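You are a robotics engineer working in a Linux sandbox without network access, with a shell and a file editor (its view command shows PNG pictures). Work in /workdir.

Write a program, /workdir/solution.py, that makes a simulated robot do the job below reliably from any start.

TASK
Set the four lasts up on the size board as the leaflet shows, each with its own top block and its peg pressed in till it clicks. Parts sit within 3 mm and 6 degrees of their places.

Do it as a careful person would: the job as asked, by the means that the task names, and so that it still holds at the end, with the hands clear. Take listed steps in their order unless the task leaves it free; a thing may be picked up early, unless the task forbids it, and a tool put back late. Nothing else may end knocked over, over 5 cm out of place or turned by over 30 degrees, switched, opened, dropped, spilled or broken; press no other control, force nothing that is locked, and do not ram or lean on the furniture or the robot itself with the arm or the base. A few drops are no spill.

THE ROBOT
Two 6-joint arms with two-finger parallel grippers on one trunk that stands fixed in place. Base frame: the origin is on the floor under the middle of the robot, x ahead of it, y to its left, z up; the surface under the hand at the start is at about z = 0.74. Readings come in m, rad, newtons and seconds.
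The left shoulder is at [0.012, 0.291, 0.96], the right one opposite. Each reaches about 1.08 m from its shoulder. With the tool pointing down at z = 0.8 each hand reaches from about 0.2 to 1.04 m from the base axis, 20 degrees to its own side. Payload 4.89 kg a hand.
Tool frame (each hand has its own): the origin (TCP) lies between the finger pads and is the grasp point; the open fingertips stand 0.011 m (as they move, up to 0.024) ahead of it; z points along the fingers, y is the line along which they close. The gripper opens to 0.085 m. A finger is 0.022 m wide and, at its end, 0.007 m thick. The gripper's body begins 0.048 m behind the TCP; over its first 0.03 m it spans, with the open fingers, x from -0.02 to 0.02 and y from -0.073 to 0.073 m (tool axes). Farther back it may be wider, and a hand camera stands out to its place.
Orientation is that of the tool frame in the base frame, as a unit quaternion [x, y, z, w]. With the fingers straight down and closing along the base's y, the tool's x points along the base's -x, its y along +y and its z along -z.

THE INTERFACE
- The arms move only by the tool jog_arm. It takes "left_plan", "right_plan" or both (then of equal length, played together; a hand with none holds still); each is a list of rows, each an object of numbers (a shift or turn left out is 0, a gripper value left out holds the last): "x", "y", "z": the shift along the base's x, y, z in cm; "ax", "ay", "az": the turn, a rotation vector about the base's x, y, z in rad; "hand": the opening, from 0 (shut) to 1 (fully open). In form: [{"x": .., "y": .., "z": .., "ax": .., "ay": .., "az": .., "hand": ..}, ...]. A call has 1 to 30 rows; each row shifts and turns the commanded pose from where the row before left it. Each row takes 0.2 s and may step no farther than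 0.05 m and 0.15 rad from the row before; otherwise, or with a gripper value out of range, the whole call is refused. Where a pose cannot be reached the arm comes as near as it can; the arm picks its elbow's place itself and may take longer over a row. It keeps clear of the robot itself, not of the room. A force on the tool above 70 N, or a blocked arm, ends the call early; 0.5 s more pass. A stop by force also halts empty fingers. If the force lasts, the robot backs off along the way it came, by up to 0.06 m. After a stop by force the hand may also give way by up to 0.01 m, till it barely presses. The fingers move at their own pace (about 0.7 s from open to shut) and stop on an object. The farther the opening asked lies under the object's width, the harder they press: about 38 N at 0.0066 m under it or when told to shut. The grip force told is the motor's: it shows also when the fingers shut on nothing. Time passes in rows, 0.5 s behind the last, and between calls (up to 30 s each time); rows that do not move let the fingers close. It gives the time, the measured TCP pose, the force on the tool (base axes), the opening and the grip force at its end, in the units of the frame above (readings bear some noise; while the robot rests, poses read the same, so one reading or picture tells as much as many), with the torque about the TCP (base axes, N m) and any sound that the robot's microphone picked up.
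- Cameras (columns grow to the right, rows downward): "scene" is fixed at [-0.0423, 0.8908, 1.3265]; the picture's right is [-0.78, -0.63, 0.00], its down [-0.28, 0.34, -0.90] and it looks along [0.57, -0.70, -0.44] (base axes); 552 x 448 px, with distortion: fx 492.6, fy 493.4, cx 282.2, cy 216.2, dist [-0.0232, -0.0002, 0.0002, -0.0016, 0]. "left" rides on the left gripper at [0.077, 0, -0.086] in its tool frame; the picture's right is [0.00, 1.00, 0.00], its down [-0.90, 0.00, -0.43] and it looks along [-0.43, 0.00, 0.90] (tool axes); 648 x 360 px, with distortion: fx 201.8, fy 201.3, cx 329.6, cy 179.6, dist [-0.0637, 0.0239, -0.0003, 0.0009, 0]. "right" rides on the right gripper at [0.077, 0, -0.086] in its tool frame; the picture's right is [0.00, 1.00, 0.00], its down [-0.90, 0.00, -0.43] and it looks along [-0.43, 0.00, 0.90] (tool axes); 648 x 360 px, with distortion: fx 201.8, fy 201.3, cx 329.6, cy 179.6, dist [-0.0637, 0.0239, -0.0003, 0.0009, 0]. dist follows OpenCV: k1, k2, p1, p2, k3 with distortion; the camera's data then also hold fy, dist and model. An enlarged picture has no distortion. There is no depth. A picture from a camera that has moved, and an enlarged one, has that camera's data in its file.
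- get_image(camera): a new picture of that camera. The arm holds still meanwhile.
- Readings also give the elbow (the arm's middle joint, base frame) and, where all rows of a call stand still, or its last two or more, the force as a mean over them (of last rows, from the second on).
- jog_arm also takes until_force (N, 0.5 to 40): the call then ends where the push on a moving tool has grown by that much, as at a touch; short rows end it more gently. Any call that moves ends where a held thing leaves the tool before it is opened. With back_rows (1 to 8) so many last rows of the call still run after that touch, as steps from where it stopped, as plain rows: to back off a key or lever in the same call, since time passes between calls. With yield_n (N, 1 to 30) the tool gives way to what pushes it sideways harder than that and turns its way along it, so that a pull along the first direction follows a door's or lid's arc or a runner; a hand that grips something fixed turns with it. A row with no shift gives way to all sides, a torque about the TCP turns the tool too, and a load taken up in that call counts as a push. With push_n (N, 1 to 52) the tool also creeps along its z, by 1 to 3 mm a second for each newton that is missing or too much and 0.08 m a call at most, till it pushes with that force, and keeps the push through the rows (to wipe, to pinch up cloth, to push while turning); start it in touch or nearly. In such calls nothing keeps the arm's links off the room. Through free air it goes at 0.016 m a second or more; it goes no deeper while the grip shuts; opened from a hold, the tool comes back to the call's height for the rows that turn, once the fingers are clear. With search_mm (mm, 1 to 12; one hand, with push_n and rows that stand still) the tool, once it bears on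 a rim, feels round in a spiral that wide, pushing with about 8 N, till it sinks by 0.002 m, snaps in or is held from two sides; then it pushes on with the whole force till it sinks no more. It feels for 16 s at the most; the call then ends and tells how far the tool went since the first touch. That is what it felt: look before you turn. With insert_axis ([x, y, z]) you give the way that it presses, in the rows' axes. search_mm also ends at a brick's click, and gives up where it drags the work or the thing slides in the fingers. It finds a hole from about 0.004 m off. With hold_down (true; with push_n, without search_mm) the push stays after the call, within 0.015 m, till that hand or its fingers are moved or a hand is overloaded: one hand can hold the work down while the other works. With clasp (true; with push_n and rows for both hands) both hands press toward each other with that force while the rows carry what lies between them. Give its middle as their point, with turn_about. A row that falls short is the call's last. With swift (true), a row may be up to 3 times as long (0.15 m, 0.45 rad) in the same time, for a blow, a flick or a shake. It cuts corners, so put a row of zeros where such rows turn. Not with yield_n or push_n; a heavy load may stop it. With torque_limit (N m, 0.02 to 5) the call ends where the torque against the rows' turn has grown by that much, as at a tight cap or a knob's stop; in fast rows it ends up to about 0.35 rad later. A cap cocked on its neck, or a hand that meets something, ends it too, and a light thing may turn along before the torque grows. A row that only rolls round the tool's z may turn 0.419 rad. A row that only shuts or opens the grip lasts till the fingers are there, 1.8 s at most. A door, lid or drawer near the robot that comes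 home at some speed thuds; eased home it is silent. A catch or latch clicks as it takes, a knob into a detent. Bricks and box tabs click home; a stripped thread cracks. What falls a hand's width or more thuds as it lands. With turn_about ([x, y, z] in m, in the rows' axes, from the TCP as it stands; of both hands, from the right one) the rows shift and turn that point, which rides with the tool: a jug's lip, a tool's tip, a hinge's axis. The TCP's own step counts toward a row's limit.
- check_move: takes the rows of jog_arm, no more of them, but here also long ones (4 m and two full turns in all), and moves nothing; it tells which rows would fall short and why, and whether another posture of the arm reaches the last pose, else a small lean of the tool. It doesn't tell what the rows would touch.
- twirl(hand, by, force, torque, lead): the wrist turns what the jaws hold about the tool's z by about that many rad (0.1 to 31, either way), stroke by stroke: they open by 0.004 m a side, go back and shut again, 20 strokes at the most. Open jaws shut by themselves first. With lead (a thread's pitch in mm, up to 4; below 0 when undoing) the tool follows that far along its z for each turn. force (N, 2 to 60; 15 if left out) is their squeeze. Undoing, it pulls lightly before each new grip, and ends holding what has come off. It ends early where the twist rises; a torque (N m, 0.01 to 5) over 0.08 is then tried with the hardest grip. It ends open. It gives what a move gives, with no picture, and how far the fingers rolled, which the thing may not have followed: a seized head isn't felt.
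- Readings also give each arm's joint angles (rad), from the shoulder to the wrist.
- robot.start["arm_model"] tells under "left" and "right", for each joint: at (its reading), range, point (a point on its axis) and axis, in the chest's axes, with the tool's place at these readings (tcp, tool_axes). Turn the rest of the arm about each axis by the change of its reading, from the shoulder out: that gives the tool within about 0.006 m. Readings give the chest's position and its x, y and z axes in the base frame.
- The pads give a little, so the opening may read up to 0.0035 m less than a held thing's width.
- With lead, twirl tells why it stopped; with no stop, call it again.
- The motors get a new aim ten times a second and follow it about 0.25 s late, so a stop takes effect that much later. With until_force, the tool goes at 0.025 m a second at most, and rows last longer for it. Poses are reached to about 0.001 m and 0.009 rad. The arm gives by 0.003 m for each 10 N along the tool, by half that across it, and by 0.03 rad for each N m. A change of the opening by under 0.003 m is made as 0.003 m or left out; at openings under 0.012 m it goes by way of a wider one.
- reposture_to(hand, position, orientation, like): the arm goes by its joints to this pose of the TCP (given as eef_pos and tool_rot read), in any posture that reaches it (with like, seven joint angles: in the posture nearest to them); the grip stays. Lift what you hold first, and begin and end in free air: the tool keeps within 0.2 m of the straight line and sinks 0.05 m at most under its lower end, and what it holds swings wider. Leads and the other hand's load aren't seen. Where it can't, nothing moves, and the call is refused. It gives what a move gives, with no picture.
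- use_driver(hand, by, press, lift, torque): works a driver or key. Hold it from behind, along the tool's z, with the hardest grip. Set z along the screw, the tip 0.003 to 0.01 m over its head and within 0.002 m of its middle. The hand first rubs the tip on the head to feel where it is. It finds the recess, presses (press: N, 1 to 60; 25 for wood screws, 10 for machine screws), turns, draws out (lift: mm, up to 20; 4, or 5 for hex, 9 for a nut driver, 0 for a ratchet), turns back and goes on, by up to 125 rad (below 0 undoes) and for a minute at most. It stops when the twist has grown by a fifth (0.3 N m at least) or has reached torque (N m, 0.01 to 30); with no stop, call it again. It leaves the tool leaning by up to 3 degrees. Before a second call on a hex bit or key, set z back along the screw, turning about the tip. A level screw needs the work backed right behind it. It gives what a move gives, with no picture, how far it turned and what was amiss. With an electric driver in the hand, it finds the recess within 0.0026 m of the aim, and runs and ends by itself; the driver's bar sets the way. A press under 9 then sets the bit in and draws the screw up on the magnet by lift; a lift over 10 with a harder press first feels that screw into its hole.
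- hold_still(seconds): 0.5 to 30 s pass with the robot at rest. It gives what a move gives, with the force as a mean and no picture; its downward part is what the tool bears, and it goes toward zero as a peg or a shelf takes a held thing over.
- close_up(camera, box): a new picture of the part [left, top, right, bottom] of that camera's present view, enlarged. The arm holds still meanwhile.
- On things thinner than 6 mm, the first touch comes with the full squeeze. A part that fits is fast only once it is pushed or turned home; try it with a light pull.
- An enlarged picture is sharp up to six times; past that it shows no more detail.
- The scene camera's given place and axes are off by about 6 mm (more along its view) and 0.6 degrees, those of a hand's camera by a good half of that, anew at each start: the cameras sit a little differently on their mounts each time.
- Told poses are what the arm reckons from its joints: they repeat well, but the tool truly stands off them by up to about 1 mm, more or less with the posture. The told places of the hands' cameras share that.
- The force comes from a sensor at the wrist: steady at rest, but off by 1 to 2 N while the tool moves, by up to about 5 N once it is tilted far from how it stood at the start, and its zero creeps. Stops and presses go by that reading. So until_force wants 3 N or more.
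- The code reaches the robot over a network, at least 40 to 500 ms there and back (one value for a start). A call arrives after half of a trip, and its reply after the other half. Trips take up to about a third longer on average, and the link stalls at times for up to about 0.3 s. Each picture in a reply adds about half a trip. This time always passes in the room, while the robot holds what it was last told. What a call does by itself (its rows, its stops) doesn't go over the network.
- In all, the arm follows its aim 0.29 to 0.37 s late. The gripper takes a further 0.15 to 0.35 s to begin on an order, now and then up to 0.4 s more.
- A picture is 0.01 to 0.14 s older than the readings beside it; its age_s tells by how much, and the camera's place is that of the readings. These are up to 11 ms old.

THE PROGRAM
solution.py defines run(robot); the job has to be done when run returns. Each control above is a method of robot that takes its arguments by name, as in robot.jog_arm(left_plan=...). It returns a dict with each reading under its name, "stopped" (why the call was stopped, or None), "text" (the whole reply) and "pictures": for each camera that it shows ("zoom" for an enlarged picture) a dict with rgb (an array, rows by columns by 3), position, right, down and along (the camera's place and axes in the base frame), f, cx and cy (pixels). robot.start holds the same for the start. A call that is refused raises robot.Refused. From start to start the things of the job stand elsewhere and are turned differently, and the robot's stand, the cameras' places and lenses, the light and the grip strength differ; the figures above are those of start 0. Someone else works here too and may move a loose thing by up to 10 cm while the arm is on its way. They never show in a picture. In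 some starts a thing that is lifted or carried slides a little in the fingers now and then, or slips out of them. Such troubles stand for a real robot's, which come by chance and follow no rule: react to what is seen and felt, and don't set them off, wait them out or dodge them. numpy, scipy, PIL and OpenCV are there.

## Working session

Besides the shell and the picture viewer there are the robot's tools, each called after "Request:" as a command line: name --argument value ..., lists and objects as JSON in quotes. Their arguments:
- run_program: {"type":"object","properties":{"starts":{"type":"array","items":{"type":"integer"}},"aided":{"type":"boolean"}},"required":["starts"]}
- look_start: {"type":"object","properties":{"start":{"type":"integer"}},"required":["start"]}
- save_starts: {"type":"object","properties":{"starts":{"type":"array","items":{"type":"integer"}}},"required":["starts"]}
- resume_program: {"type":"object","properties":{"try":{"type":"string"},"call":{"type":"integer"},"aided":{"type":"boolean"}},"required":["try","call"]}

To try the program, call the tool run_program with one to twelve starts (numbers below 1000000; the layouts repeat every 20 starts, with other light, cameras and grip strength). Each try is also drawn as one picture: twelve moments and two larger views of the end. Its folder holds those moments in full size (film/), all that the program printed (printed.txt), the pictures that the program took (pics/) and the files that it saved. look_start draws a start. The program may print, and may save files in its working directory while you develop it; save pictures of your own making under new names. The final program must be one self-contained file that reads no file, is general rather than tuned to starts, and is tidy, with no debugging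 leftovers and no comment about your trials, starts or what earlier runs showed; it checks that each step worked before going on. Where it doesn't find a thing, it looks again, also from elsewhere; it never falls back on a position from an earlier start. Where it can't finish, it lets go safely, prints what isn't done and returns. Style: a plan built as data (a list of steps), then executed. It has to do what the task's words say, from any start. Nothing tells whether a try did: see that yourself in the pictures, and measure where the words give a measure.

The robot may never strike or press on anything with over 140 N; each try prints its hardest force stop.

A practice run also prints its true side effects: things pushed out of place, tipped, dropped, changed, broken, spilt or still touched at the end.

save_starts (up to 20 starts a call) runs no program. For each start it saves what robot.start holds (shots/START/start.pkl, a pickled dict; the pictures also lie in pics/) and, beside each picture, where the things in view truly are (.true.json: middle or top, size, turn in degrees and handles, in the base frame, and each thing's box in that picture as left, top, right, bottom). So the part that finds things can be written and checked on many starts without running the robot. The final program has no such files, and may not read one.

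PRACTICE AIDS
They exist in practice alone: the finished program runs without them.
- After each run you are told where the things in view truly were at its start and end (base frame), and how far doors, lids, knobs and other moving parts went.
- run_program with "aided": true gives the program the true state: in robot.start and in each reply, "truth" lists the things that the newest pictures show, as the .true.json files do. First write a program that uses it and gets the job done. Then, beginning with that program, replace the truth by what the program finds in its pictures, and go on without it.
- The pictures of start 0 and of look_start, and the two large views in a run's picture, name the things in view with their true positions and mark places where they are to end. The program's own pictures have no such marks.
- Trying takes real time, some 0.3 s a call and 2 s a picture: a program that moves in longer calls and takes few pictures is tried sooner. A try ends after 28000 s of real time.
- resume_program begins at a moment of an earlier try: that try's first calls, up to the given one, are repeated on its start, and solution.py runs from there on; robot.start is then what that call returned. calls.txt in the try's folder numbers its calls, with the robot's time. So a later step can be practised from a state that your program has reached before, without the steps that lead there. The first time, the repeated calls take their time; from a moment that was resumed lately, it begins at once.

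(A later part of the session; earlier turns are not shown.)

```bash
cd /workdir && cat src/c_view.py src/d_fit.py src/f_things.py
```

```text
# ---------------------------------------------------------------- pictures

TABLE_COLOUR = np.array([100, 84.5, 73])


def soft(value, threshold, width):
    return np.clip((value - threshold) / width + 0.5, 0, 1)


def disc_kernel(size):
    return cv2.getStructuringElement(cv2.MORPH_ELLIPSE, (size, size))


def colour_balance(view):
    """The gains that give the bare table, which fills the upper part of a wide view, its own colour."""
    width, height = view.size
    return TABLE_COLOUR / np.median(view.rgb[:height // 2, width // 8:-width // 8], axis=(0, 1))


class View:
    """An undistorted picture with its camera's pose, and maps (cues) of what its pixels show."""

    def __init__(self, picture, mount=np.eye(4), balance=(1, 1, 1)):
        axes = np.stack([picture[key] for key in ("right", "down", "along")], axis=1)
        self.told = frame(picture["position"], Rotation.from_matrix(axes).as_matrix())
        self.pose = self.told @ mount
        self.f, self.middle = picture["f"], np.array([picture["cx"], picture["cy"]])
        self.rgb = cv2.GaussianBlur(picture["rgb"].astype(np.float32), (0, 0), 0.7)
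        self.size = np.array(self.rgb.shape[1::-1])
        self.balance = np.float32(balance)
        self.tool, self.fingers = np.eye(4), ()
        self.cues = {}

    @property
    def eye(self):
        return self.pose[:3, 3]

    def depth(self, points):
        return (points - self.eye) @ self.pose[:3, 2]

    def project(self, points):
        local = (points - self.eye) @ self.pose[:3, :3]
        return self.middle + self.f * local[..., :2] / np.maximum(local[..., 2:], 0.01)

    def on_plane(self, pixels, height):
        flat = (np.asarray(pixels) - self.middle) / self.f
        rays = flat @ self.pose[:3, :2].T + self.pose[:3, 2]
        return self.eye + rays * (height - self.eye[2]) / np.minimum(rays[..., 2:], -0.05)

    def shows(self, pixels):
        return np.all((pixels > 2) & (pixels < self.size - 3), axis=-1)

    def behind_hand(self, points):
        back = inverse(self.tool)
        eye = place(back, self.eye)
        rays = place(back, points) - eye + 1e-9
        hidden = np.zeros(len(points), bool)
        for low, high in self.fingers:
            near, far = np.sort([(low - MM - eye) / rays, (high + MM - eye) / rays], axis=0)
            hidden |= (near.max(axis=1) < np.minimum(far.min(axis=1), 1)) & (far.min(axis=1) > 0)
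        return hidden

    def pick(self, image, pixels):
        whole = np.clip(np.rint(pixels), 0, self.size - 1).astype(int)
        return image[whole[..., 1], whole[..., 0]]

    def sample(self, image, pixels):
        return cv2.remap(image, np.float32(pixels), None, cv2.INTER_LINEAR, borderMode=cv2.BORDER_REPLICATE)

    def patches(self, name, others):
        """The connected patches in which a cue is strong: the middle and the number of pixels of each.
        What the other things account for is left out."""
        known = np.zeros(self.size[::-1], np.uint8)
        for thing in others:
            for corners in thing.shape.painted(name):
                cv2.fillConvexPoly(known, np.int32(np.rint(self.project(place(thing.pose, corners)))), 1)
        masks = [np.uint8((self.cue(name) > 0.5) > cv2.dilate(known, disc_kernel(5)))]
        if name == "white":    # a white head and its bright shaft run together; opening parts them
            size = int(1.2 * HEAD_RADIUS * self.f / np.linalg.norm(self.on_plane(self.size / 2, TABLE) - self.eye)) | 1
            masks.append(cv2.morphologyEx(masks[0], cv2.MORPH_OPEN, disc_kernel(size)))
        found = []
        for mask in masks:
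            _, _, stats, middles = cv2.connectedComponentsWithStats(mask)
            found += [(middle, count) for middle, count in zip(middles[1:], stats[1:, cv2.CC_STAT_AREA])
                      if count >= 12 and not any(np.linalg.norm(middle - other) < 2 for other, _ in found)]
        return found

    def cue(self, name):
        if not self.cues:
            r, g, b = np.moveaxis(np.log(self.rgb * self.balance + 6), 2, 0)
            light = (r + g + b) / 3
            spread = np.maximum(np.maximum(r, g), b) - np.minimum(np.minimum(r, g), b)
            self.cues = {
                "light": light * 1.5,
                "green": soft(np.minimum(g - r, g - b), 0.13, 0.2),
                "red": soft(np.minimum(r - g, r - b), 0.62, 0.25),
                "blue": soft(np.minimum(b - r, (b - g) * 1.5), 0.35, 0.25),
                "yellow": soft(g - b, 0.72, 0.25) * soft(r - g, -0.08, 0.1) * soft(g - r, -0.42, 0.1),
                "white": soft(-spread, -0.15, 0.1) * soft(light, 4.88, 0.2),
                "paper": soft(-spread, -0.19, 0.1) * soft(light, np.percentile(light[::4, ::4], 96) - 0.28, 0.1),
                "steel": soft(-spread, -0.19, 0.1),
                "wood": soft(g - b, 0.24, 0.1) * soft(r - g, 0.05, 0.1),
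            }
        return self.cues[name]

    def outline(self, shape, pose, spacing):
        """The shape's visible lines: points, their pixels, outward normals in the picture, cues,
        and whether each is on the silhouette."""
        eye = place(inverse(pose), self.eye)
        edge, fraction = shape.rim(eye, spacing)
        start, end = np.moveaxis(shape.points[shape.edges[edge]], 1, 0)
        points, tangents = start + fraction[:, None] * (end - start), unit(end - start)
        cues = shape.paints[shape.own_face[edge]]
        outward = unit(np.cross(eye - points, tangents))
        keep = shape.rimmed & ~shape.hides(eye, points - 0.7 * MM * outward + 3 * (points - eye), 0)
        points, tangents, cues, rim_count = points[keep], tangents[keep], cues[keep], keep.sum()
        if shape.marks:
            spots, along, normals, names = shape.marks
            keep = (np.einsum("ij,ij->i", normals, unit(eye - spots)) > 0.2) | ~normals.any(axis=1)
            keep &= ~shape.hides(eye, spots) & (np.linalg.norm(np.cross(along, unit(eye - spots)), axis=1) > 0.4)
            points, tangents, cues = (np.concatenate(pair) for pair in (
                (points, spots[keep]), (tangents, along[keep]), (cues, names[keep])))
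        pixels = self.project(place(pose, points))
        run = unit(self.project(place(pose, points + MM * tangents)) - pixels)
        return points, pixels, np.stack([-run[:, 1], run[:, 0]], axis=1), cues, np.arange(len(cues)) < rim_count

    def trace(self, pixels, normals, cues, reach):
        """For each pixel, how far along its normal the cue's edge lies (nan where there is none)."""
        steps = np.arange(-int(reach) - 4, int(reach) + 5)
        lines = pixels[:, None] + steps[None, :, None] * normals[:, None]
        colours = self.sample(self.rgb, lines)
        fall = np.zeros((len(pixels), len(steps) - 6))
        for name in set(cues):
            rows = cues == name
            if name in ("shade", "paper", "steel", "white", "wood"):
                logs = np.log(colours[rows] + 10)
                fall[rows] = 2.5 * np.abs(logs[:, 1:-5] + logs[:, 2:-4] - logs[:, 4:-2] - logs[:, 5:-1]).max(axis=2) / 2
                if name == "steel":    # its own edge is faint, and the edge of a glint has steel outside it, too
                    outside = self.sample(self.cue(name), lines[rows])[:, 5:-1]
                    fall[rows] = np.minimum(1.5 * fall[rows], 1 - 0.6 * outside + 0.01 * fall[rows])
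            else:
                value = self.sample(self.cue(name), lines[rows])
                fall[rows] = (value[:, :-6] + value[:, 1:-5] + value[:, 2:-4]
                              - value[:, 4:-2] - value[:, 5:-1] - value[:, 6:]) / 3
        peak = (fall[:, 1:-1] >= fall[:, :-2]) & (fall[:, 1:-1] >= fall[:, 2:])
        merit = np.minimum(fall[:, 1:-1], 1) * peak * (1 - 0.5 * (steps[4:-4] / (reach + 1)) ** 2)
        best, rows = merit.argmax(axis=1) + 4, np.arange(len(pixels))
        around = colours[rows[:, None], best[:, None] + np.arange(-3, 4)]
        change = around[:, 0] - around[:, -1]
        share = np.einsum("nkc,nc->nk", around - around[:, -1:], change) / ((change ** 2).sum(axis=1)[:, None] + 1)
        offset = steps[best] + np.clip(share, 0, 1).sum(axis=1) - 3.5
        found = (merit.max(axis=1) > 0.3) & self.shows(pixels + offset[:, None] * normals)
        return np.where(found, offset, np.nan)


# ---------------------------------------------------------------- fitting shapes to pictures

Edges = namedtuple("Edges", "points misses slopes slack expected seen pixel")


class Fit(namedtuple("Fit", "pose score seen matched", defaults=(None, 0, 0, 0))):
    """score: the share of a shape's lines in sight that lie on an edge; matched: how many points on them do;
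    seen: how many outlines' worth were in sight."""

    @property
    def worth(self):
        """For choosing between fits of one shape to the same views."""
        return self.score * self.matched ** 0.3


def freedom(shifts, turns, axes=np.eye(3), lever=np.zeros(3)):
    """The twists that a fit may use: how far a thing may lie off along and about each of the axes.

    lever leads from the point about which it turns to its centre.
    """
    turns = np.diag(turns) @ axes.T
    return np.block([[np.diag(shifts) @ axes.T, np.zeros((3, 3))], [np.cross(turns, lever), turns]])


ON_TABLE = freedom((0.03, 0.03, 0), (0, 0, 0.5))
NEARLY_THERE = freedom((2 * MM, 2 * MM, 0), (0, 0, 0.01))
ANY_WAY = freedom((0.02, 0.02, 0.01), (0.3, 0.3, 0.5))


def behind(view, points, things):
    """Which of the points lie behind one of the things."""
    hidden = np.zeros(len(points), bool)
    for thing in things:
        back = inverse(thing.pose)
        eye, local = place(back, view.eye), place(back, points)
        near = np.linalg.norm(np.cross(unit(local - eye), thing.shape.centre - eye), axis=1) < thing.shape.radius
        if near.any():
            hidden[near] |= thing.shape.hides(eye, local[near])
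    return hidden


def match_edges(view, shape, pose, reach, others=()):
    """Pairs the shape's lines with the picture's edges within reach. One green thing shows against
    another by its shade alone; an edge of shade need not show at all, and one of steel may not."""
    pixel = max(view.depth(place(pose, shape.centre)), 0.05) / view.f
    points, pixels, normals, cues, on_rim = view.outline(shape, pose, max(3 * pixel, shape.radius / 28))
    points = place(pose, points)
    beyond = view.eye + 3 * (points + MM * normals @ view.pose[:3, :2].T - view.eye)
    green = [thing for thing in others if "green" in thing.shape.paints and "green" in shape.paints]
    cues = np.where(on_rim & behind(view, beyond, green), "shade", cues)
    keep = view.shows(pixels) & ~view.behind_hand(points) & ~behind(view, points, others)
    seen, offsets = keep.sum() / max(len(keep), 1), np.full(len(keep), np.nan)
    if keep.any():
        offsets[keep] = view.trace(pixels[keep], normals[keep], cues[keep], max(reach / pixel, 2))
    expected = np.select([~keep, ~np.isnan(offsets), cues == "shade", cues == "steel"], [0, 1, 0, 0.4], 1).sum()
    keep &= ~np.isnan(offsets)
    slant = np.einsum("ij,ij->i", normals, pixels - view.middle) / view.f
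    slopes = normals @ view.pose[:3, :2].T - slant[:, None] * view.pose[:3, 2]
    misses, slack = offsets * view.depth(points) / view.f, np.where(cues == "steel", 1.5 * MM, 0.7 * MM)
    return Edges(points[keep], misses[keep], slopes[keep], slack[keep], expected, seen, pixel)


def robust_solve(jacobian, misses, scale, so_far, trust):
    """The step, in units of the prior, that best closes the misses.

    Outliers count little, and all the misses together count as trust independent ones.
    """
    step = np.zeros(jacobian.shape[1])
    for width in (2 * scale, scale, scale, 0.6 * scale):
        weights = (1 + ((misses - jacobian @ step) / width) ** 2) ** -1.5 * min(1, trust / len(misses))
        weighted = jacobian.T * weights / (0.3 * MM) ** 2
        step = np.linalg.solve(weighted @ jacobian + np.eye(len(step)), weighted @ misses - so_far)
    return step


def fit(shape, pose, views, twists, reaches, others):
    """Moves the shape onto the edges in the views, looking for them within one reach after another."""
    so_far = np.zeros(len(twists))
    for reach in reaches:
        centre = place(pose, shape.centre)
        matches = [match_edges(view, shape, pose, reach, others) for view in views]
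        points, misses, slopes, slack = (np.concatenate([match[k] for match in matches]) for k in range(4))
        if len(misses) < 8:
            return Fit(pose)
        pixel = max(match.pixel for match in matches)
        jacobian = np.c_[slopes, np.cross(points - centre, slopes)] @ twists.T
        step = robust_solve(jacobian, misses, max(reach / 2, pixel), so_far, 20)
        so_far += step
        twist = step @ twists
        pose = shifted(turned(pose, twist[3:], centre), twist[:3])
    matched = np.sum(np.abs(misses - jacobian @ step) < np.maximum(slack, 1.2 * pixel))
    expected, seen = sum(match.expected for match in matches), sum(match.seen for match in matches)
    return Fit(pose, matched / (expected + 3), seen, matched)


def calibrate(shape, pose, views):
    """From views of a fixed shape: its pose, and the camera's true pose in its told one."""
    mount, so_far = np.eye(4), np.zeros(12)
    spread = np.r_[0.03, 0.03, 0, 0, 0, 0.2, 3 * [6 * MM], 3 * [0.01]]
    for reach in MM * np.array([12, 10, 6, 4, 2, 1.5, 1.5]):
        centre, rows, misses, expected = place(pose, shape.centre), [], [], 0
        for view in views:
            view.pose = view.told @ mount
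            edges = match_edges(view, shape, pose, reach)
            points, slopes, axes = edges.points, edges.slopes, view.pose[:3, :3]
            rows.append(np.c_[slopes, np.cross(points - centre, slopes),
                              -slopes @ axes, -np.cross(points - view.eye, slopes) @ axes] * spread)
            misses.append(edges.misses)
            expected += edges.expected
        misses = np.concatenate(misses)
        if len(misses) < 100:
            return Fit(pose), mount
        step = robust_solve(np.vstack(rows), misses, max(reach / 2, MM), so_far, 60)
        so_far += step
        step = step * spread
        pose = shifted(turned(pose, step[3:6], centre), step[:3])
        mount = mount @ frame(step[6:9], turn(step[9:]))
    return Fit(pose, np.sum(np.abs(misses) < 1.2 * MM) / expected, 1.0), mount


def guesses(view, shape, paint, patches, rest, others):
    """Likely poses of a shape at rest, from patches of one of its paints: (likeness, pose) each."""
    spins = frame(), *(frame(rotation=turn(angle * Z)) for angle in np.radians(np.arange(5, 360, 5)))
    poses = np.array(spins) @ rest
    skins, normals = (np.einsum("yij,nj->yni", poses[:, :3, :3], vectors)
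                      for vectors in (shape.skin, shape.normals[shape.skin_face]))
    skins += poses[:, None, :3, 3]
    paints = shape.paints[shape.skin_face]
    height = skins[0, paints == paint, 2].mean()

    def footprint(origins, name):
        """Where the skin points of one paint fall in the picture, and how many pixels each covers."""
        points = skins[:, paints == name] + origins[:, None]
        facing = np.maximum(np.einsum("ynd,ynd->yn", normals[:, paints == name], view.eye - points), 1e-6)
        patch = shape.areas.sum() / len(paints)
        return view.project(points), patch * facing * view.f ** 2 / np.abs(view.depth(points)) ** 3

    found = []
    for middle, count in patches:
        spot = view.on_plane(middle, height)
        origins = (spot - skins[:, paints == paint].mean(axis=1)) * (1, 1, 0)
        pixels, areas = footprint(origins, paint)
        if not areas.sum(axis=1).min() / 4 < count < 2 * areas.sum(axis=1).max() or behind(view, spot[None], others)[0]:
            continue
        for _ in range(2):
            origins += spot - view.on_plane(np.einsum("yn,ynd->yd", areas, pixels) / areas.sum(axis=1)[:, None], height)
            pixels, areas = footprint(origins, paint)
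        likeness = np.ones(len(poses))
        for name in set(paints):
            pixels, areas = footprint(origins, name)
            covered = (np.where(view.shows(pixels), view.pick(view.cue(name), pixels), 0.4) * areas).sum(axis=1)
            unexplained = (name == paint) * np.maximum(count - covered, 0)
            likeness *= 0.1 + (covered + 0.01 * count) / (areas.sum(axis=1) + unexplained + 0.014 * count)
        peaks = np.flatnonzero(likeness >= np.maximum(np.roll(likeness, 1), np.roll(likeness, -1)))
        found += [(likeness[k], shifted(poses[k], origins[k])) for k in peaks[np.argsort(-likeness[peaks])][:4]]
    return found


# ---------------------------------------------------------------- the things on the table

FAIR = 0.5    # the score above which a fit is believed


def lying(shape, down):
    """The pose in which the shape rests on z = 0, with the given side of it as near down as it will stay."""
    facets = ConvexHull(shape.points).equations
    facets = facets[facets[:, :3] @ unit(np.array(down, float)) > 0.8]
    facet = facets[np.argmax(facets[:, :3] @ shape.centre + facets[:, 3])]
    return frame(-facet[3] * Z, swing(facet[:3], -Z))


class Thing:
    """Something on the table, and where it is believed to be (pose; None while that is unknown).

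    paint: the colour by which it is spotted. rests: the ways it stands on z = 0 as a rule; falls: other ways;
    leanings: ways in which it needs something to lean on.
    """

    def __init__(self, name, shape, paint, rests=(np.eye(4),), falls=(), leanings=()):
        self.name, self.shape, self.paint = name, shape, paint
        self.rests, self.falls, self.leanings = list(rests), list(falls), list(leanings)
        self.seated_shape = shape    # the lines that show on it once it is in its place
        self.pose = self.last_seen = None
        self.fitted = False

    @property
    def points(self):
        return place(self.pose, self.shape.points)

    @property
    def centre(self):
        return place(self.pose, self.shape.centre)

    def surroundings(self, margin):
        """Points that frame it in a picture."""
        return (self.points[::7, None] + margin * np.vstack([np.eye(3), -np.eye(3)])).reshape(-1, 3)

    def lose(self, where):
        self.pose, self.last_seen, self.fitted = None, where, False

    def gap(self, pose, other):
        """How far apart two poses of it are, at the worst point."""
        return np.linalg.norm(place(pose, self.shape.points) - place(other, self.shape.points), axis=1).max()

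    def sunk(self, pose, others):
        """The share of its surface that would lie inside the table or one of the others."""
        points = place(pose, self.shape.skin[::4])
        inside = [other.shape.encloses(place(inverse(other.pose), points), 6 * MM) for other in others]
        return np.any([points[:, 2] < TABLE - 3 * MM, *inside], axis=0).mean()

    def refit(self, pose, views, others, twists=ON_TABLE, reach=None, shape=None):
        """The best fit near a pose, in those of the views that show it; shape: only some of its lines."""
        points = place(pose, self.shape.skin[::10])
        views = [view for view in views if view.shows(view.project(points)).mean() > 0.2]
        if not views:
            return Fit(pose)
        reach = reach or max(self.shape.radius / 6, 5 * MM)
        return fit(shape or self.shape, pose, views, twists, np.geomspace(reach, 1.2 * MM, 7), others)

    def mishaps(self):
        """Poses in which it is apt to get stuck."""
        return []

    def search(self, views, others, rests, allowed, twists=ON_TABLE, fallen=False):
        """The best fit anywhere in the views; allowed tells which poses can be."""
        solids = [other for other in others if "holder" not in other.name]
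        paints = [self.paint] + ["green"] * (fallen and "green" in self.shape.paints)
        seeds = [(np.inf, pose) for pose in self.mishaps() if twists is ANY_WAY]
        for view, paint in itertools.product(views, paints):
            patches = view.patches(paint, others)
            seeds += [seed for rest in rests for seed in guesses(view, self.shape, paint, patches, rest, others)]
        tried, best = [], Fit()
        for _, pose in sorted(seeds, key=lambda seed: -seed[0]):
            if len(tried) >= 6 + 4 * len(rests) or (best.score > 0.85 and best.seen > 0.8):
                break
            fresh = all(self.gap(pose, other) > self.shape.radius / 4 for other in tried)
            if fresh and allowed(pose) and self.sunk(pose, solids) < 0.3:
                tried.append(pose)
                found = self.refit(pose, views, others, twists)
                if found.worth > best.worth and found.seen > 0.35 and self.sunk(found.pose, solids) < 0.04:
                    best = found if allowed(found.pose) else best
        return best
```

```bash
cd /workdir && cat src/e_arm.py src/h_plan.py
```

```text
# ---------------------------------------------------------------- one arm

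class Setback(Exception):
    """Something did not go as planned; the step is to be looked at and tried again."""


ROLL_LIMIT, STRETCH_LIMIT, FLATTEST = 2.9, 0.985, -0.4
ROW_SHIFT, ROW_TURN, MOST_ROWS = 0.045, 0.14, 30
TOUCH, GIVE = 6, 0.3 * MM    # the force of a touch, and how far the arm gives for each newton


class Arm:
    """An arm with its hand and hand camera: where it is, what it can reach, and its plain moves."""

    def __init__(self, robot, side):
        self.robot, self.side, self.outward = robot, side, 1 if side == "left" else -1
        model = robot.start["arm_model"][side]
        joints, across = np.add(model["point"], robot.start["chest position"]), np.array(model["axis"][1])
        self.base, self.offset = joints[0], (joints[6] - joints[0]) @ across
        self.span = np.linalg.norm(np.cross(np.diff(joints[[1, 3, 4]], axis=0), across), axis=1).sum()
        self.wrist_link = abs((joints[6] - joints[5]) @ model["axis"][5])
        self.tool_link = abs(np.subtract(model["tcp"], model["point"][5]) @ model["axis"][6])
        self.clicks = 0    # how many have been heard during its moves
        self.note(robot.start)
        self.wide = View(robot.start["pictures"][side])
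        self.lens_readings = [inverse(self.pose) @ self.wide.told]
        self.mount, self.balance = np.eye(4), colour_balance(self.wide)
        self.load = self.hold = None    # the part in the hand, and its pose in the tool frame

    def note(self, reply):
        self.reply = reply
        self.pose = frame(reply[self.side + "_eef_pos"], Rotation.from_quat(reply[self.side + "_tool_rot"]).as_matrix())
        self.opening = max(reply[self.side + "_opening"], 0)
        self.force = np.array(reply.get(self.side + "_mean force", reply[self.side + "_contact_force"]))
        self.clicks += any(word in reply["text"].partition("heard:")[2] for word in ("snap", "click"))

    # reach

    def wrist(self, position, axis):
        """The wrist's centre, the direction of the link that leads to it, and the elbow's axis."""
        centre = position - self.tool_link * axis
        x, y, _ = centre - self.base
        azimuth = math.atan2(y, x) - math.asin(self.offset / max(math.hypot(x, y), abs(self.offset)))
        cosine, sine = math.cos(azimuth), math.sin(azimuth)
        link = np.array([-axis[2] * cosine, -axis[2] * sine, axis[0] * cosine + axis[1] * sine])
        return centre, link / (math.hypot(*link) or 1), np.array([-sine, cosine, 0])

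    def wrist_corners(self, pose):
        centre, ahead, across = self.wrist(pose[:3, 3], pose[:3, 2])
        return centre - self.wrist_link * ahead - self.offset * np.array([[0], [0.5], [1]]) * across

    def roll(self, pose):
        ahead = self.wrist(pose[:3, 3], pose[:3, 2])[1]
        return math.atan2(-ahead @ pose[:3, 1], -ahead @ pose[:3, 0])

    def rolled(self, position, axis, roll):
        ahead = self.wrist(position, axis)[1]
        x = -np.cos(roll) * ahead - np.sin(roll) * np.cross(ahead, axis)
        return frame(position, np.stack([x, np.cross(axis, x), axis], axis=1))

    def stretch(self, pose):
        return math.dist(self.wrist_corners(pose)[-1], self.base) / self.span

    def intrusion(self, pose):
        """How far the wrist or the hand lies in the space that the robot needs for its trunk and shoulders."""
        hand, own, other = pose[:2, 3], self.base[:2], self.base[:2] * (1, -1)
        wrist = hand - self.tool_link * pose[:2, 2]
        return max(0, 0.17 - wrist[0], 0.29 - math.dist(wrist, own), 0.38 - math.dist(wrist, other),
                   0.22 - hand[0], 0.22 - math.dist(hand, own), 0.3 - math.dist(hand, other))

    def reaches(self, pose):
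        return (pose[2, 2] < FLATTEST and not self.intrusion(pose)
                and self.stretch(pose) < STRETCH_LIMIT and abs(self.roll(pose)) < ROLL_LIMIT)

    def body(self, pose, opening):
        """Points on the hand and the wrist."""
        wrist = self.wrist_corners(pose)[:, None] + WRIST_BALL
        return np.vstack([place(pose, hand_points(round(opening, 3))), *wrist])

    def bulk(self, pose, opening):
        """Points on the hand, the wrist and what the hand holds."""
        body = self.body(pose, opening)
        return np.vstack([body, place(pose @ self.hold, self.load.shape.skin)]) if self.load else body

    def line(self, start, end, shift=ROW_SHIFT):
        """Poses from start (left out) to end, a row apart, with the wrist rolling within its range."""
        rolls, count = (self.roll(start), self.roll(end)), 0
        while True:
            count += 1 + count // 6
            poses = [self.rolled(start[:3, 3] * (1 - part) + end[:3, 3] * part,
                                 unit(start[:3, 2] * (1 - part) + end[:3, 2] * part),
                                 rolls[0] * (1 - part) + rolls[1] * part) for part in np.linspace(0, 1, count + 1)]
            steps = np.array([difference(a, b) for a, b in zip(poses, poses[1:])])
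            if np.all(np.linalg.norm(steps.reshape(-1, 2, 3), axis=2) <= (shift, ROW_TURN)):
                return poses[1:]

    # moves

    def jog(self, rows, **options):
        """Plays the rows; tells whether something stopped the hand."""
        for first in range(0, len(rows), MOST_ROWS):
            self.note(self.robot.jog_arm(**{self.side + "_plan": rows[first:first + MOST_ROWS]}, **options))
            if self.reply["stopped"]:
                return True
        return False

    def rows(self, poses):
        steps = [difference(a, b) * (100, 100, 100, 1, 1, 1) for a, b in zip([self.pose] + poses, poses)]
        return [dict(zip(("x", "y", "z", "ax", "ay", "az"), step.tolist())) for step in steps]

    def go(self, *waypoints, shift=ROW_SHIFT):
        """Through free air by way of the waypoints; it rests for a row at one that is named twice."""
        poses = [pose for leg in zip((self.pose,) + waypoints, waypoints) for pose in self.line(*leg, shift)]
        for _ in range(2):
            if self.jog(self.rows(poses + poses[-1:])):
                break
            miss = difference(self.pose, waypoints[-1])
            if np.linalg.norm(miss[:3]) < 2.5 * MM and np.linalg.norm(miss[3:]) < 0.025:
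                self.pose = waypoints[-1]    # a small step is made more exactly than it is read
                return
            if np.linalg.norm(miss[:3]) > 0.03:
                break
            poses = self.line(self.pose, waypoints[-1], shift)
        raise Setback(f"the {self.side} hand did not get where it was sent ({self.reply['stopped']})")

    def feel(self, offset, force=TOUCH, shift=5 * MM):
        """Slowly in a straight line; tells whether the hand touched something on the way."""
        count = math.ceil(np.linalg.norm(offset) / shift)
        return self.jog(count * [dict(zip("xyz", (100 * offset / count).tolist()))], until_force=force)

    def bear_down(self, force):
        """One step down, short enough not to press with more than that force."""
        self.jog(3 * [{"z": -100 * min((force - self.force[2]) * GIVE, 6 * MM) / 3}] + 2 * [{}])

    def rise(self, height):
        self.go(shifted(self.pose, height * Z), shift=0.02)

    def open_to(self, opening):
        self.jog([{"hand": float(np.clip(opening / FULL_OPENING, 0, 1))}])

    # camera

    @property
    def lens(self):
        """The camera's told pose in the tool frame, as the mean of the readings."""
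        readings = np.array(self.lens_readings)
        return frame(readings[:, :3, 3].mean(axis=0), Rotation.from_matrix(readings[:, :3, :3]).mean().as_matrix())

    def viewpoint(self, target, distance, bearing, lean=0.0):
        """The pose that shows the target clear of the fingers; the camera is on the side opposite to bearing."""
        tool = frame(rotation=turn(bearing * Z) @ turn(-lean * Y) @ DOWN)
        camera = tool @ self.lens
        return shifted(tool, target - camera[:3, 3] - distance * camera[:3, :3] @ unit(np.array([0, -0.3, 1])))

    def picture(self, points):
        """An enlarged picture of the part of the view that holds the points."""
        self.wide.pose = self.pose @ self.lens @ self.mount
        pixels = np.clip(self.wide.project(points), 0, self.wide.size)
        low, high = pixels.min(axis=0), pixels.max(axis=0)
        half = self.wide.size * np.clip(((high - low) / self.wide.size).max(), 1 / 6, 1) / 2
        middle = np.clip((low + high) / 2, half, self.wide.size - half)
        reply = self.robot.close_up(camera=self.side, box=np.r_[middle - half, middle + half].round(1).tolist())
        view = View(reply["pictures"]["zoom"], self.mount, self.balance)
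        self.lens_readings.append(inverse(self.pose) @ view.told)
        self.pose = view.tool = view.told @ inverse(self.lens)
        view.fingers = finger_boxes(self.opening)
        return view


# ---------------------------------------------------------------- choosing grips and routes

Pick = namedtuple("Pick", "cost arm grip opening")
Move = namedtuple("Move", "cost pick release")    # release: the part's pose as the hand lets go
cost_of = operator.attrgetter("cost")
YAWS = np.radians(range(0, 360, 45))
HOVER, RELEASE_GAP = 0.07, 10 * MM
SPARES = ((18 * MM, 0), (12 * MM, 0.5), (7 * MM, 1.5))    # how much wider than a part to open, and the cost
CRUISE, CARRY = 0.125, 0.04    # heights over the table of an empty hand and of a load


class Relief:
    """The heights of the things and the wall as seen from above, widened by one margin after another."""
    LOW, HIGH, CELL = np.array([0.1, -0.9]), np.array([1.3, 0.9]), 1.5 * MM
    MARGINS = (1, 2, 5, 8)    # cells

    def __init__(self, board, things):
        heights = np.zeros(self.cells(self.HIGH)[::-1] + 1, np.float32)
        for thing in things:
            corners = thing.points[thing.shape.faces[thing.shape.normals @ thing.pose[2, :3] > 0]]
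            corners = corners[np.argsort(corners[:, :, 2].max(axis=1))]
            layer = np.zeros_like(heights)
            for cells, top in zip(self.cells(corners), corners[:, :, 2].max(axis=1)):
                cv2.fillConvexPoly(layer, cells, float(top))
            heights = np.maximum(heights, layer)
        cv2.fillConvexPoly(heights, self.cells(place(board.pose, rectangle(TABLE_HIGH[0], 2, -1, 1))), 2.0)
        self.layers, heights = [], heights - self.CELL
        for margin in self.MARGINS:
            heights = cv2.dilate(heights, disc_kernel(2 * margin + 1)) + margin * self.CELL
            self.layers.append(np.maximum(heights, TABLE))

    def cells(self, points):
        return np.int32(np.rint((np.clip(points[..., :2], self.LOW, self.HIGH) - self.LOW) / self.CELL))

    def under(self, points):
        """For each margin, the height at each point."""
        column, row = self.cells(points).T
        return np.array([layer[row, column] for layer in self.layers])

    def room(self, points):
        """How many of the margins the points keep, there and all the way up; 0 where they touch."""
        return np.all(points[:, 2] > self.under(points), axis=1).sum()


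def strain(arm, pose):
    """The cost to the arm of coming down to a pose from above; infinite where that can't be done."""
    above = shifted(pose, (HOVER + 0.03) * Z)
    if not (arm.reaches(pose) and arm.reaches(above)):
        return np.inf
    return (2 * math.acos(min(-pose[2, 2], 1)) ** 3 + 15 * max(arm.stretch(above) - 0.9, 0)
            + 2 * max(abs(arm.roll(pose)) - 2.5, 0) + 2 * max(-arm.outward * pose[1, 3], 0))


def crowding(arm, pose, opening, relief):
    """The cost of the hand's nearness to the things as it comes down to a pose; infinite where it touches."""
    return (np.inf, 3, 1, 0, 0)[relief.room(arm.body(pose, opening))]


def picks(arms, part, pose, relief):
    """The ways to take a part that lies at a pose, the best first."""
    found = []
    for arm, grip in itertools.product(arms, part.grips(pose)):
        cost = grip.cost + strain(arm, pose @ grip.onto) + part.misgivings(arm, grip)
        if cost < np.inf:
            found.append(min((Pick(cost + extra + crowding(arm, pose @ grip.onto, grip.width + spare, relief),
                                   arm, grip, grip.width + spare) for spare, extra in SPARES), key=cost_of))
    return sorted((pick for pick in found if pick.cost < np.inf), key=cost_of)


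def best_move(choices, releases, relief):
    """The best pair of a pick and a release (pose, extra cost); its cost is infinite if there is none.
    The fingers have to close about level at the release, so that neither is left under the part."""
    best, poses = Move(np.inf, None, None), np.array([pose for pose, _ in releases])
    for pick in choices:
        tools = poses @ pick.grip.held
        for k in np.flatnonzero((tools[:, 2, 2] < FLATTEST) & (np.abs(tools[:, 2, 1]) < 0.5)):
            cost = pick.cost + releases[k][1]
            if cost < best.cost and (cost := cost + strain(pick.arm, tools[k])) < best.cost:
                cost += max(crowding(pick.arm, tools[k], pick.grip.width + gap, relief) for gap in (0, RELEASE_GAP))
                best = min(best, Move(cost, pick, poses[k]), key=cost_of)
    return best


def free_spots(board, part, near, relief):
    """Places on the table with room for the part whichever way it points, the nearest first."""
    grid = place(board.pose, [(x, y, 0) for x in np.arange(-0.1, 0.3, 0.05) for y in np.arange(-0.5, 0.51, 0.05)])
    disc = np.vstack([circle(MM * Z, radius, 40) for radius in np.linspace(0, part.shape.radius + 0.03, 8)])
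    spots = []
    for spot in sorted(grid, key=lambda spot: np.linalg.norm(spot - near)):
        if relief.room(spot + disc) >= 3 and all(np.linalg.norm(spot - other) > 0.07 for other in spots):
            spots.append(spot)
    return spots


def stopover_move(arms, choices, part, near, board, relief):
    """The best move to a free place on the table: upright, so that one more move seats the part,
    or else lying so that one more move stands it up."""
    best, (upright, *fallen) = Move(np.inf, None, None), part.stopovers()

    def placings(spot, ways):
        return [[(frame(spot, turn(yaw * Z)) @ pose, cost) for pose, cost in way] for way in ways for yaw in YAWS]

    def bettered(best, options, goals, extra):
        for releases in options:
            first = best_move(choices, releases, relief)
            if first.cost + 2 * extra < best.cost:
                second = best_move(picks(arms, part, releases[0][0], relief), goals, relief)
                best = min(best, first._replace(cost=first.cost + extra + min(second.cost, 50)), key=cost_of)
        return best

    for count, spot in enumerate(free_spots(board, part, near, relief)[:8]):
        if count >= 2 and best.cost < 15 * count:
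            break
        standing = placings(spot, [upright])
        best = bettered(best, standing, part.goals(), 0)
        if best.cost > 22 and best_move(choices, sum(standing, []), relief).cost > 18:
            best = bettered(best, placings(spot, fallen), sum(standing, []), 5)
    return best


def lifted_path(arm, waypoints, opening, relief, layer, floor):
    """The path through the waypoints, lifted in one hump as far as a layer of the relief and a least height
    over the table demand, and its cost. A load costs by how far it could fall and whether onto something."""
    path = waypoints[:1] + [pose for leg in zip(waypoints, waypoints[1:]) for pose in arm.line(*leg, 0.03)]
    bulks = [arm.bulk(pose, opening) for pose in path]
    own = np.array([pose[2, 3] for pose in path])
    lifts = [(np.maximum(relief.under(bulk)[layer], TABLE + floor) - bulk[:, 2]).max() for bulk in bulks]
    needed = maximum_filter1d(own + np.maximum(lifts, 0), 3)
    heights = np.minimum(np.maximum.accumulate(needed), np.maximum.accumulate(needed[::-1])[::-1])
    path = [shifted(pose, lift * Z) for pose, lift in zip(path, heights - own)]
    if heights.max() > 1.4 or max(map(arm.stretch, path)) > STRETCH_LIMIT + 0.008:
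        return np.inf, path
    cost = np.sum(heights - TABLE) + 50 * sum(map(arm.intrusion, path))
    if arm.load:
        cost += 0.5 * np.sum(relief.under(np.array([pose[:3, 3] for pose in path]))[-1] > TABLE + 0.045)
    return cost, path


def best_route(arm, goal, opening, board, relief):
    """Poses that lead over the things from straight above the hand to straight above the goal:
    straight there, a little nearer to the shoulder, or round by the near side of the board."""
    def drawn_in(pose):
        return shifted(pose, 0.04 * unit((arm.base - pose[:3, 3]) * (1, 1, 0)))

    def within(pose, near, far):
        return shifted(pose, (np.clip(pose[0, 3], near, far) - pose[0, 3]) * X)

    ends, edge = (arm.pose, goal), board.pose[0, 3]
    detours = [[], [drawn_in(pose) for pose in ends], [within(pose, 0.45, edge + 0.12) for pose in ends]]
    if arm.load:
        detours += [[within(pose, 0, edge - gap) for pose in ends[first:]] for gap in (0.05, 0.11) for first in (0, 1)]
    for layer, floor in ((3, CRUISE), (3, CARRY), (2, CARRY), (0, 0))[bool(arm.load):]:
        cost, path = min((lifted_path(arm, [arm.pose, *detour, goal], opening, relief, layer, floor)
                          for detour in detours), key=operator.itemgetter(0))
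        if cost < np.inf:
            return path
    raise Setback(f"there is no free way for the {arm.side} hand")
```

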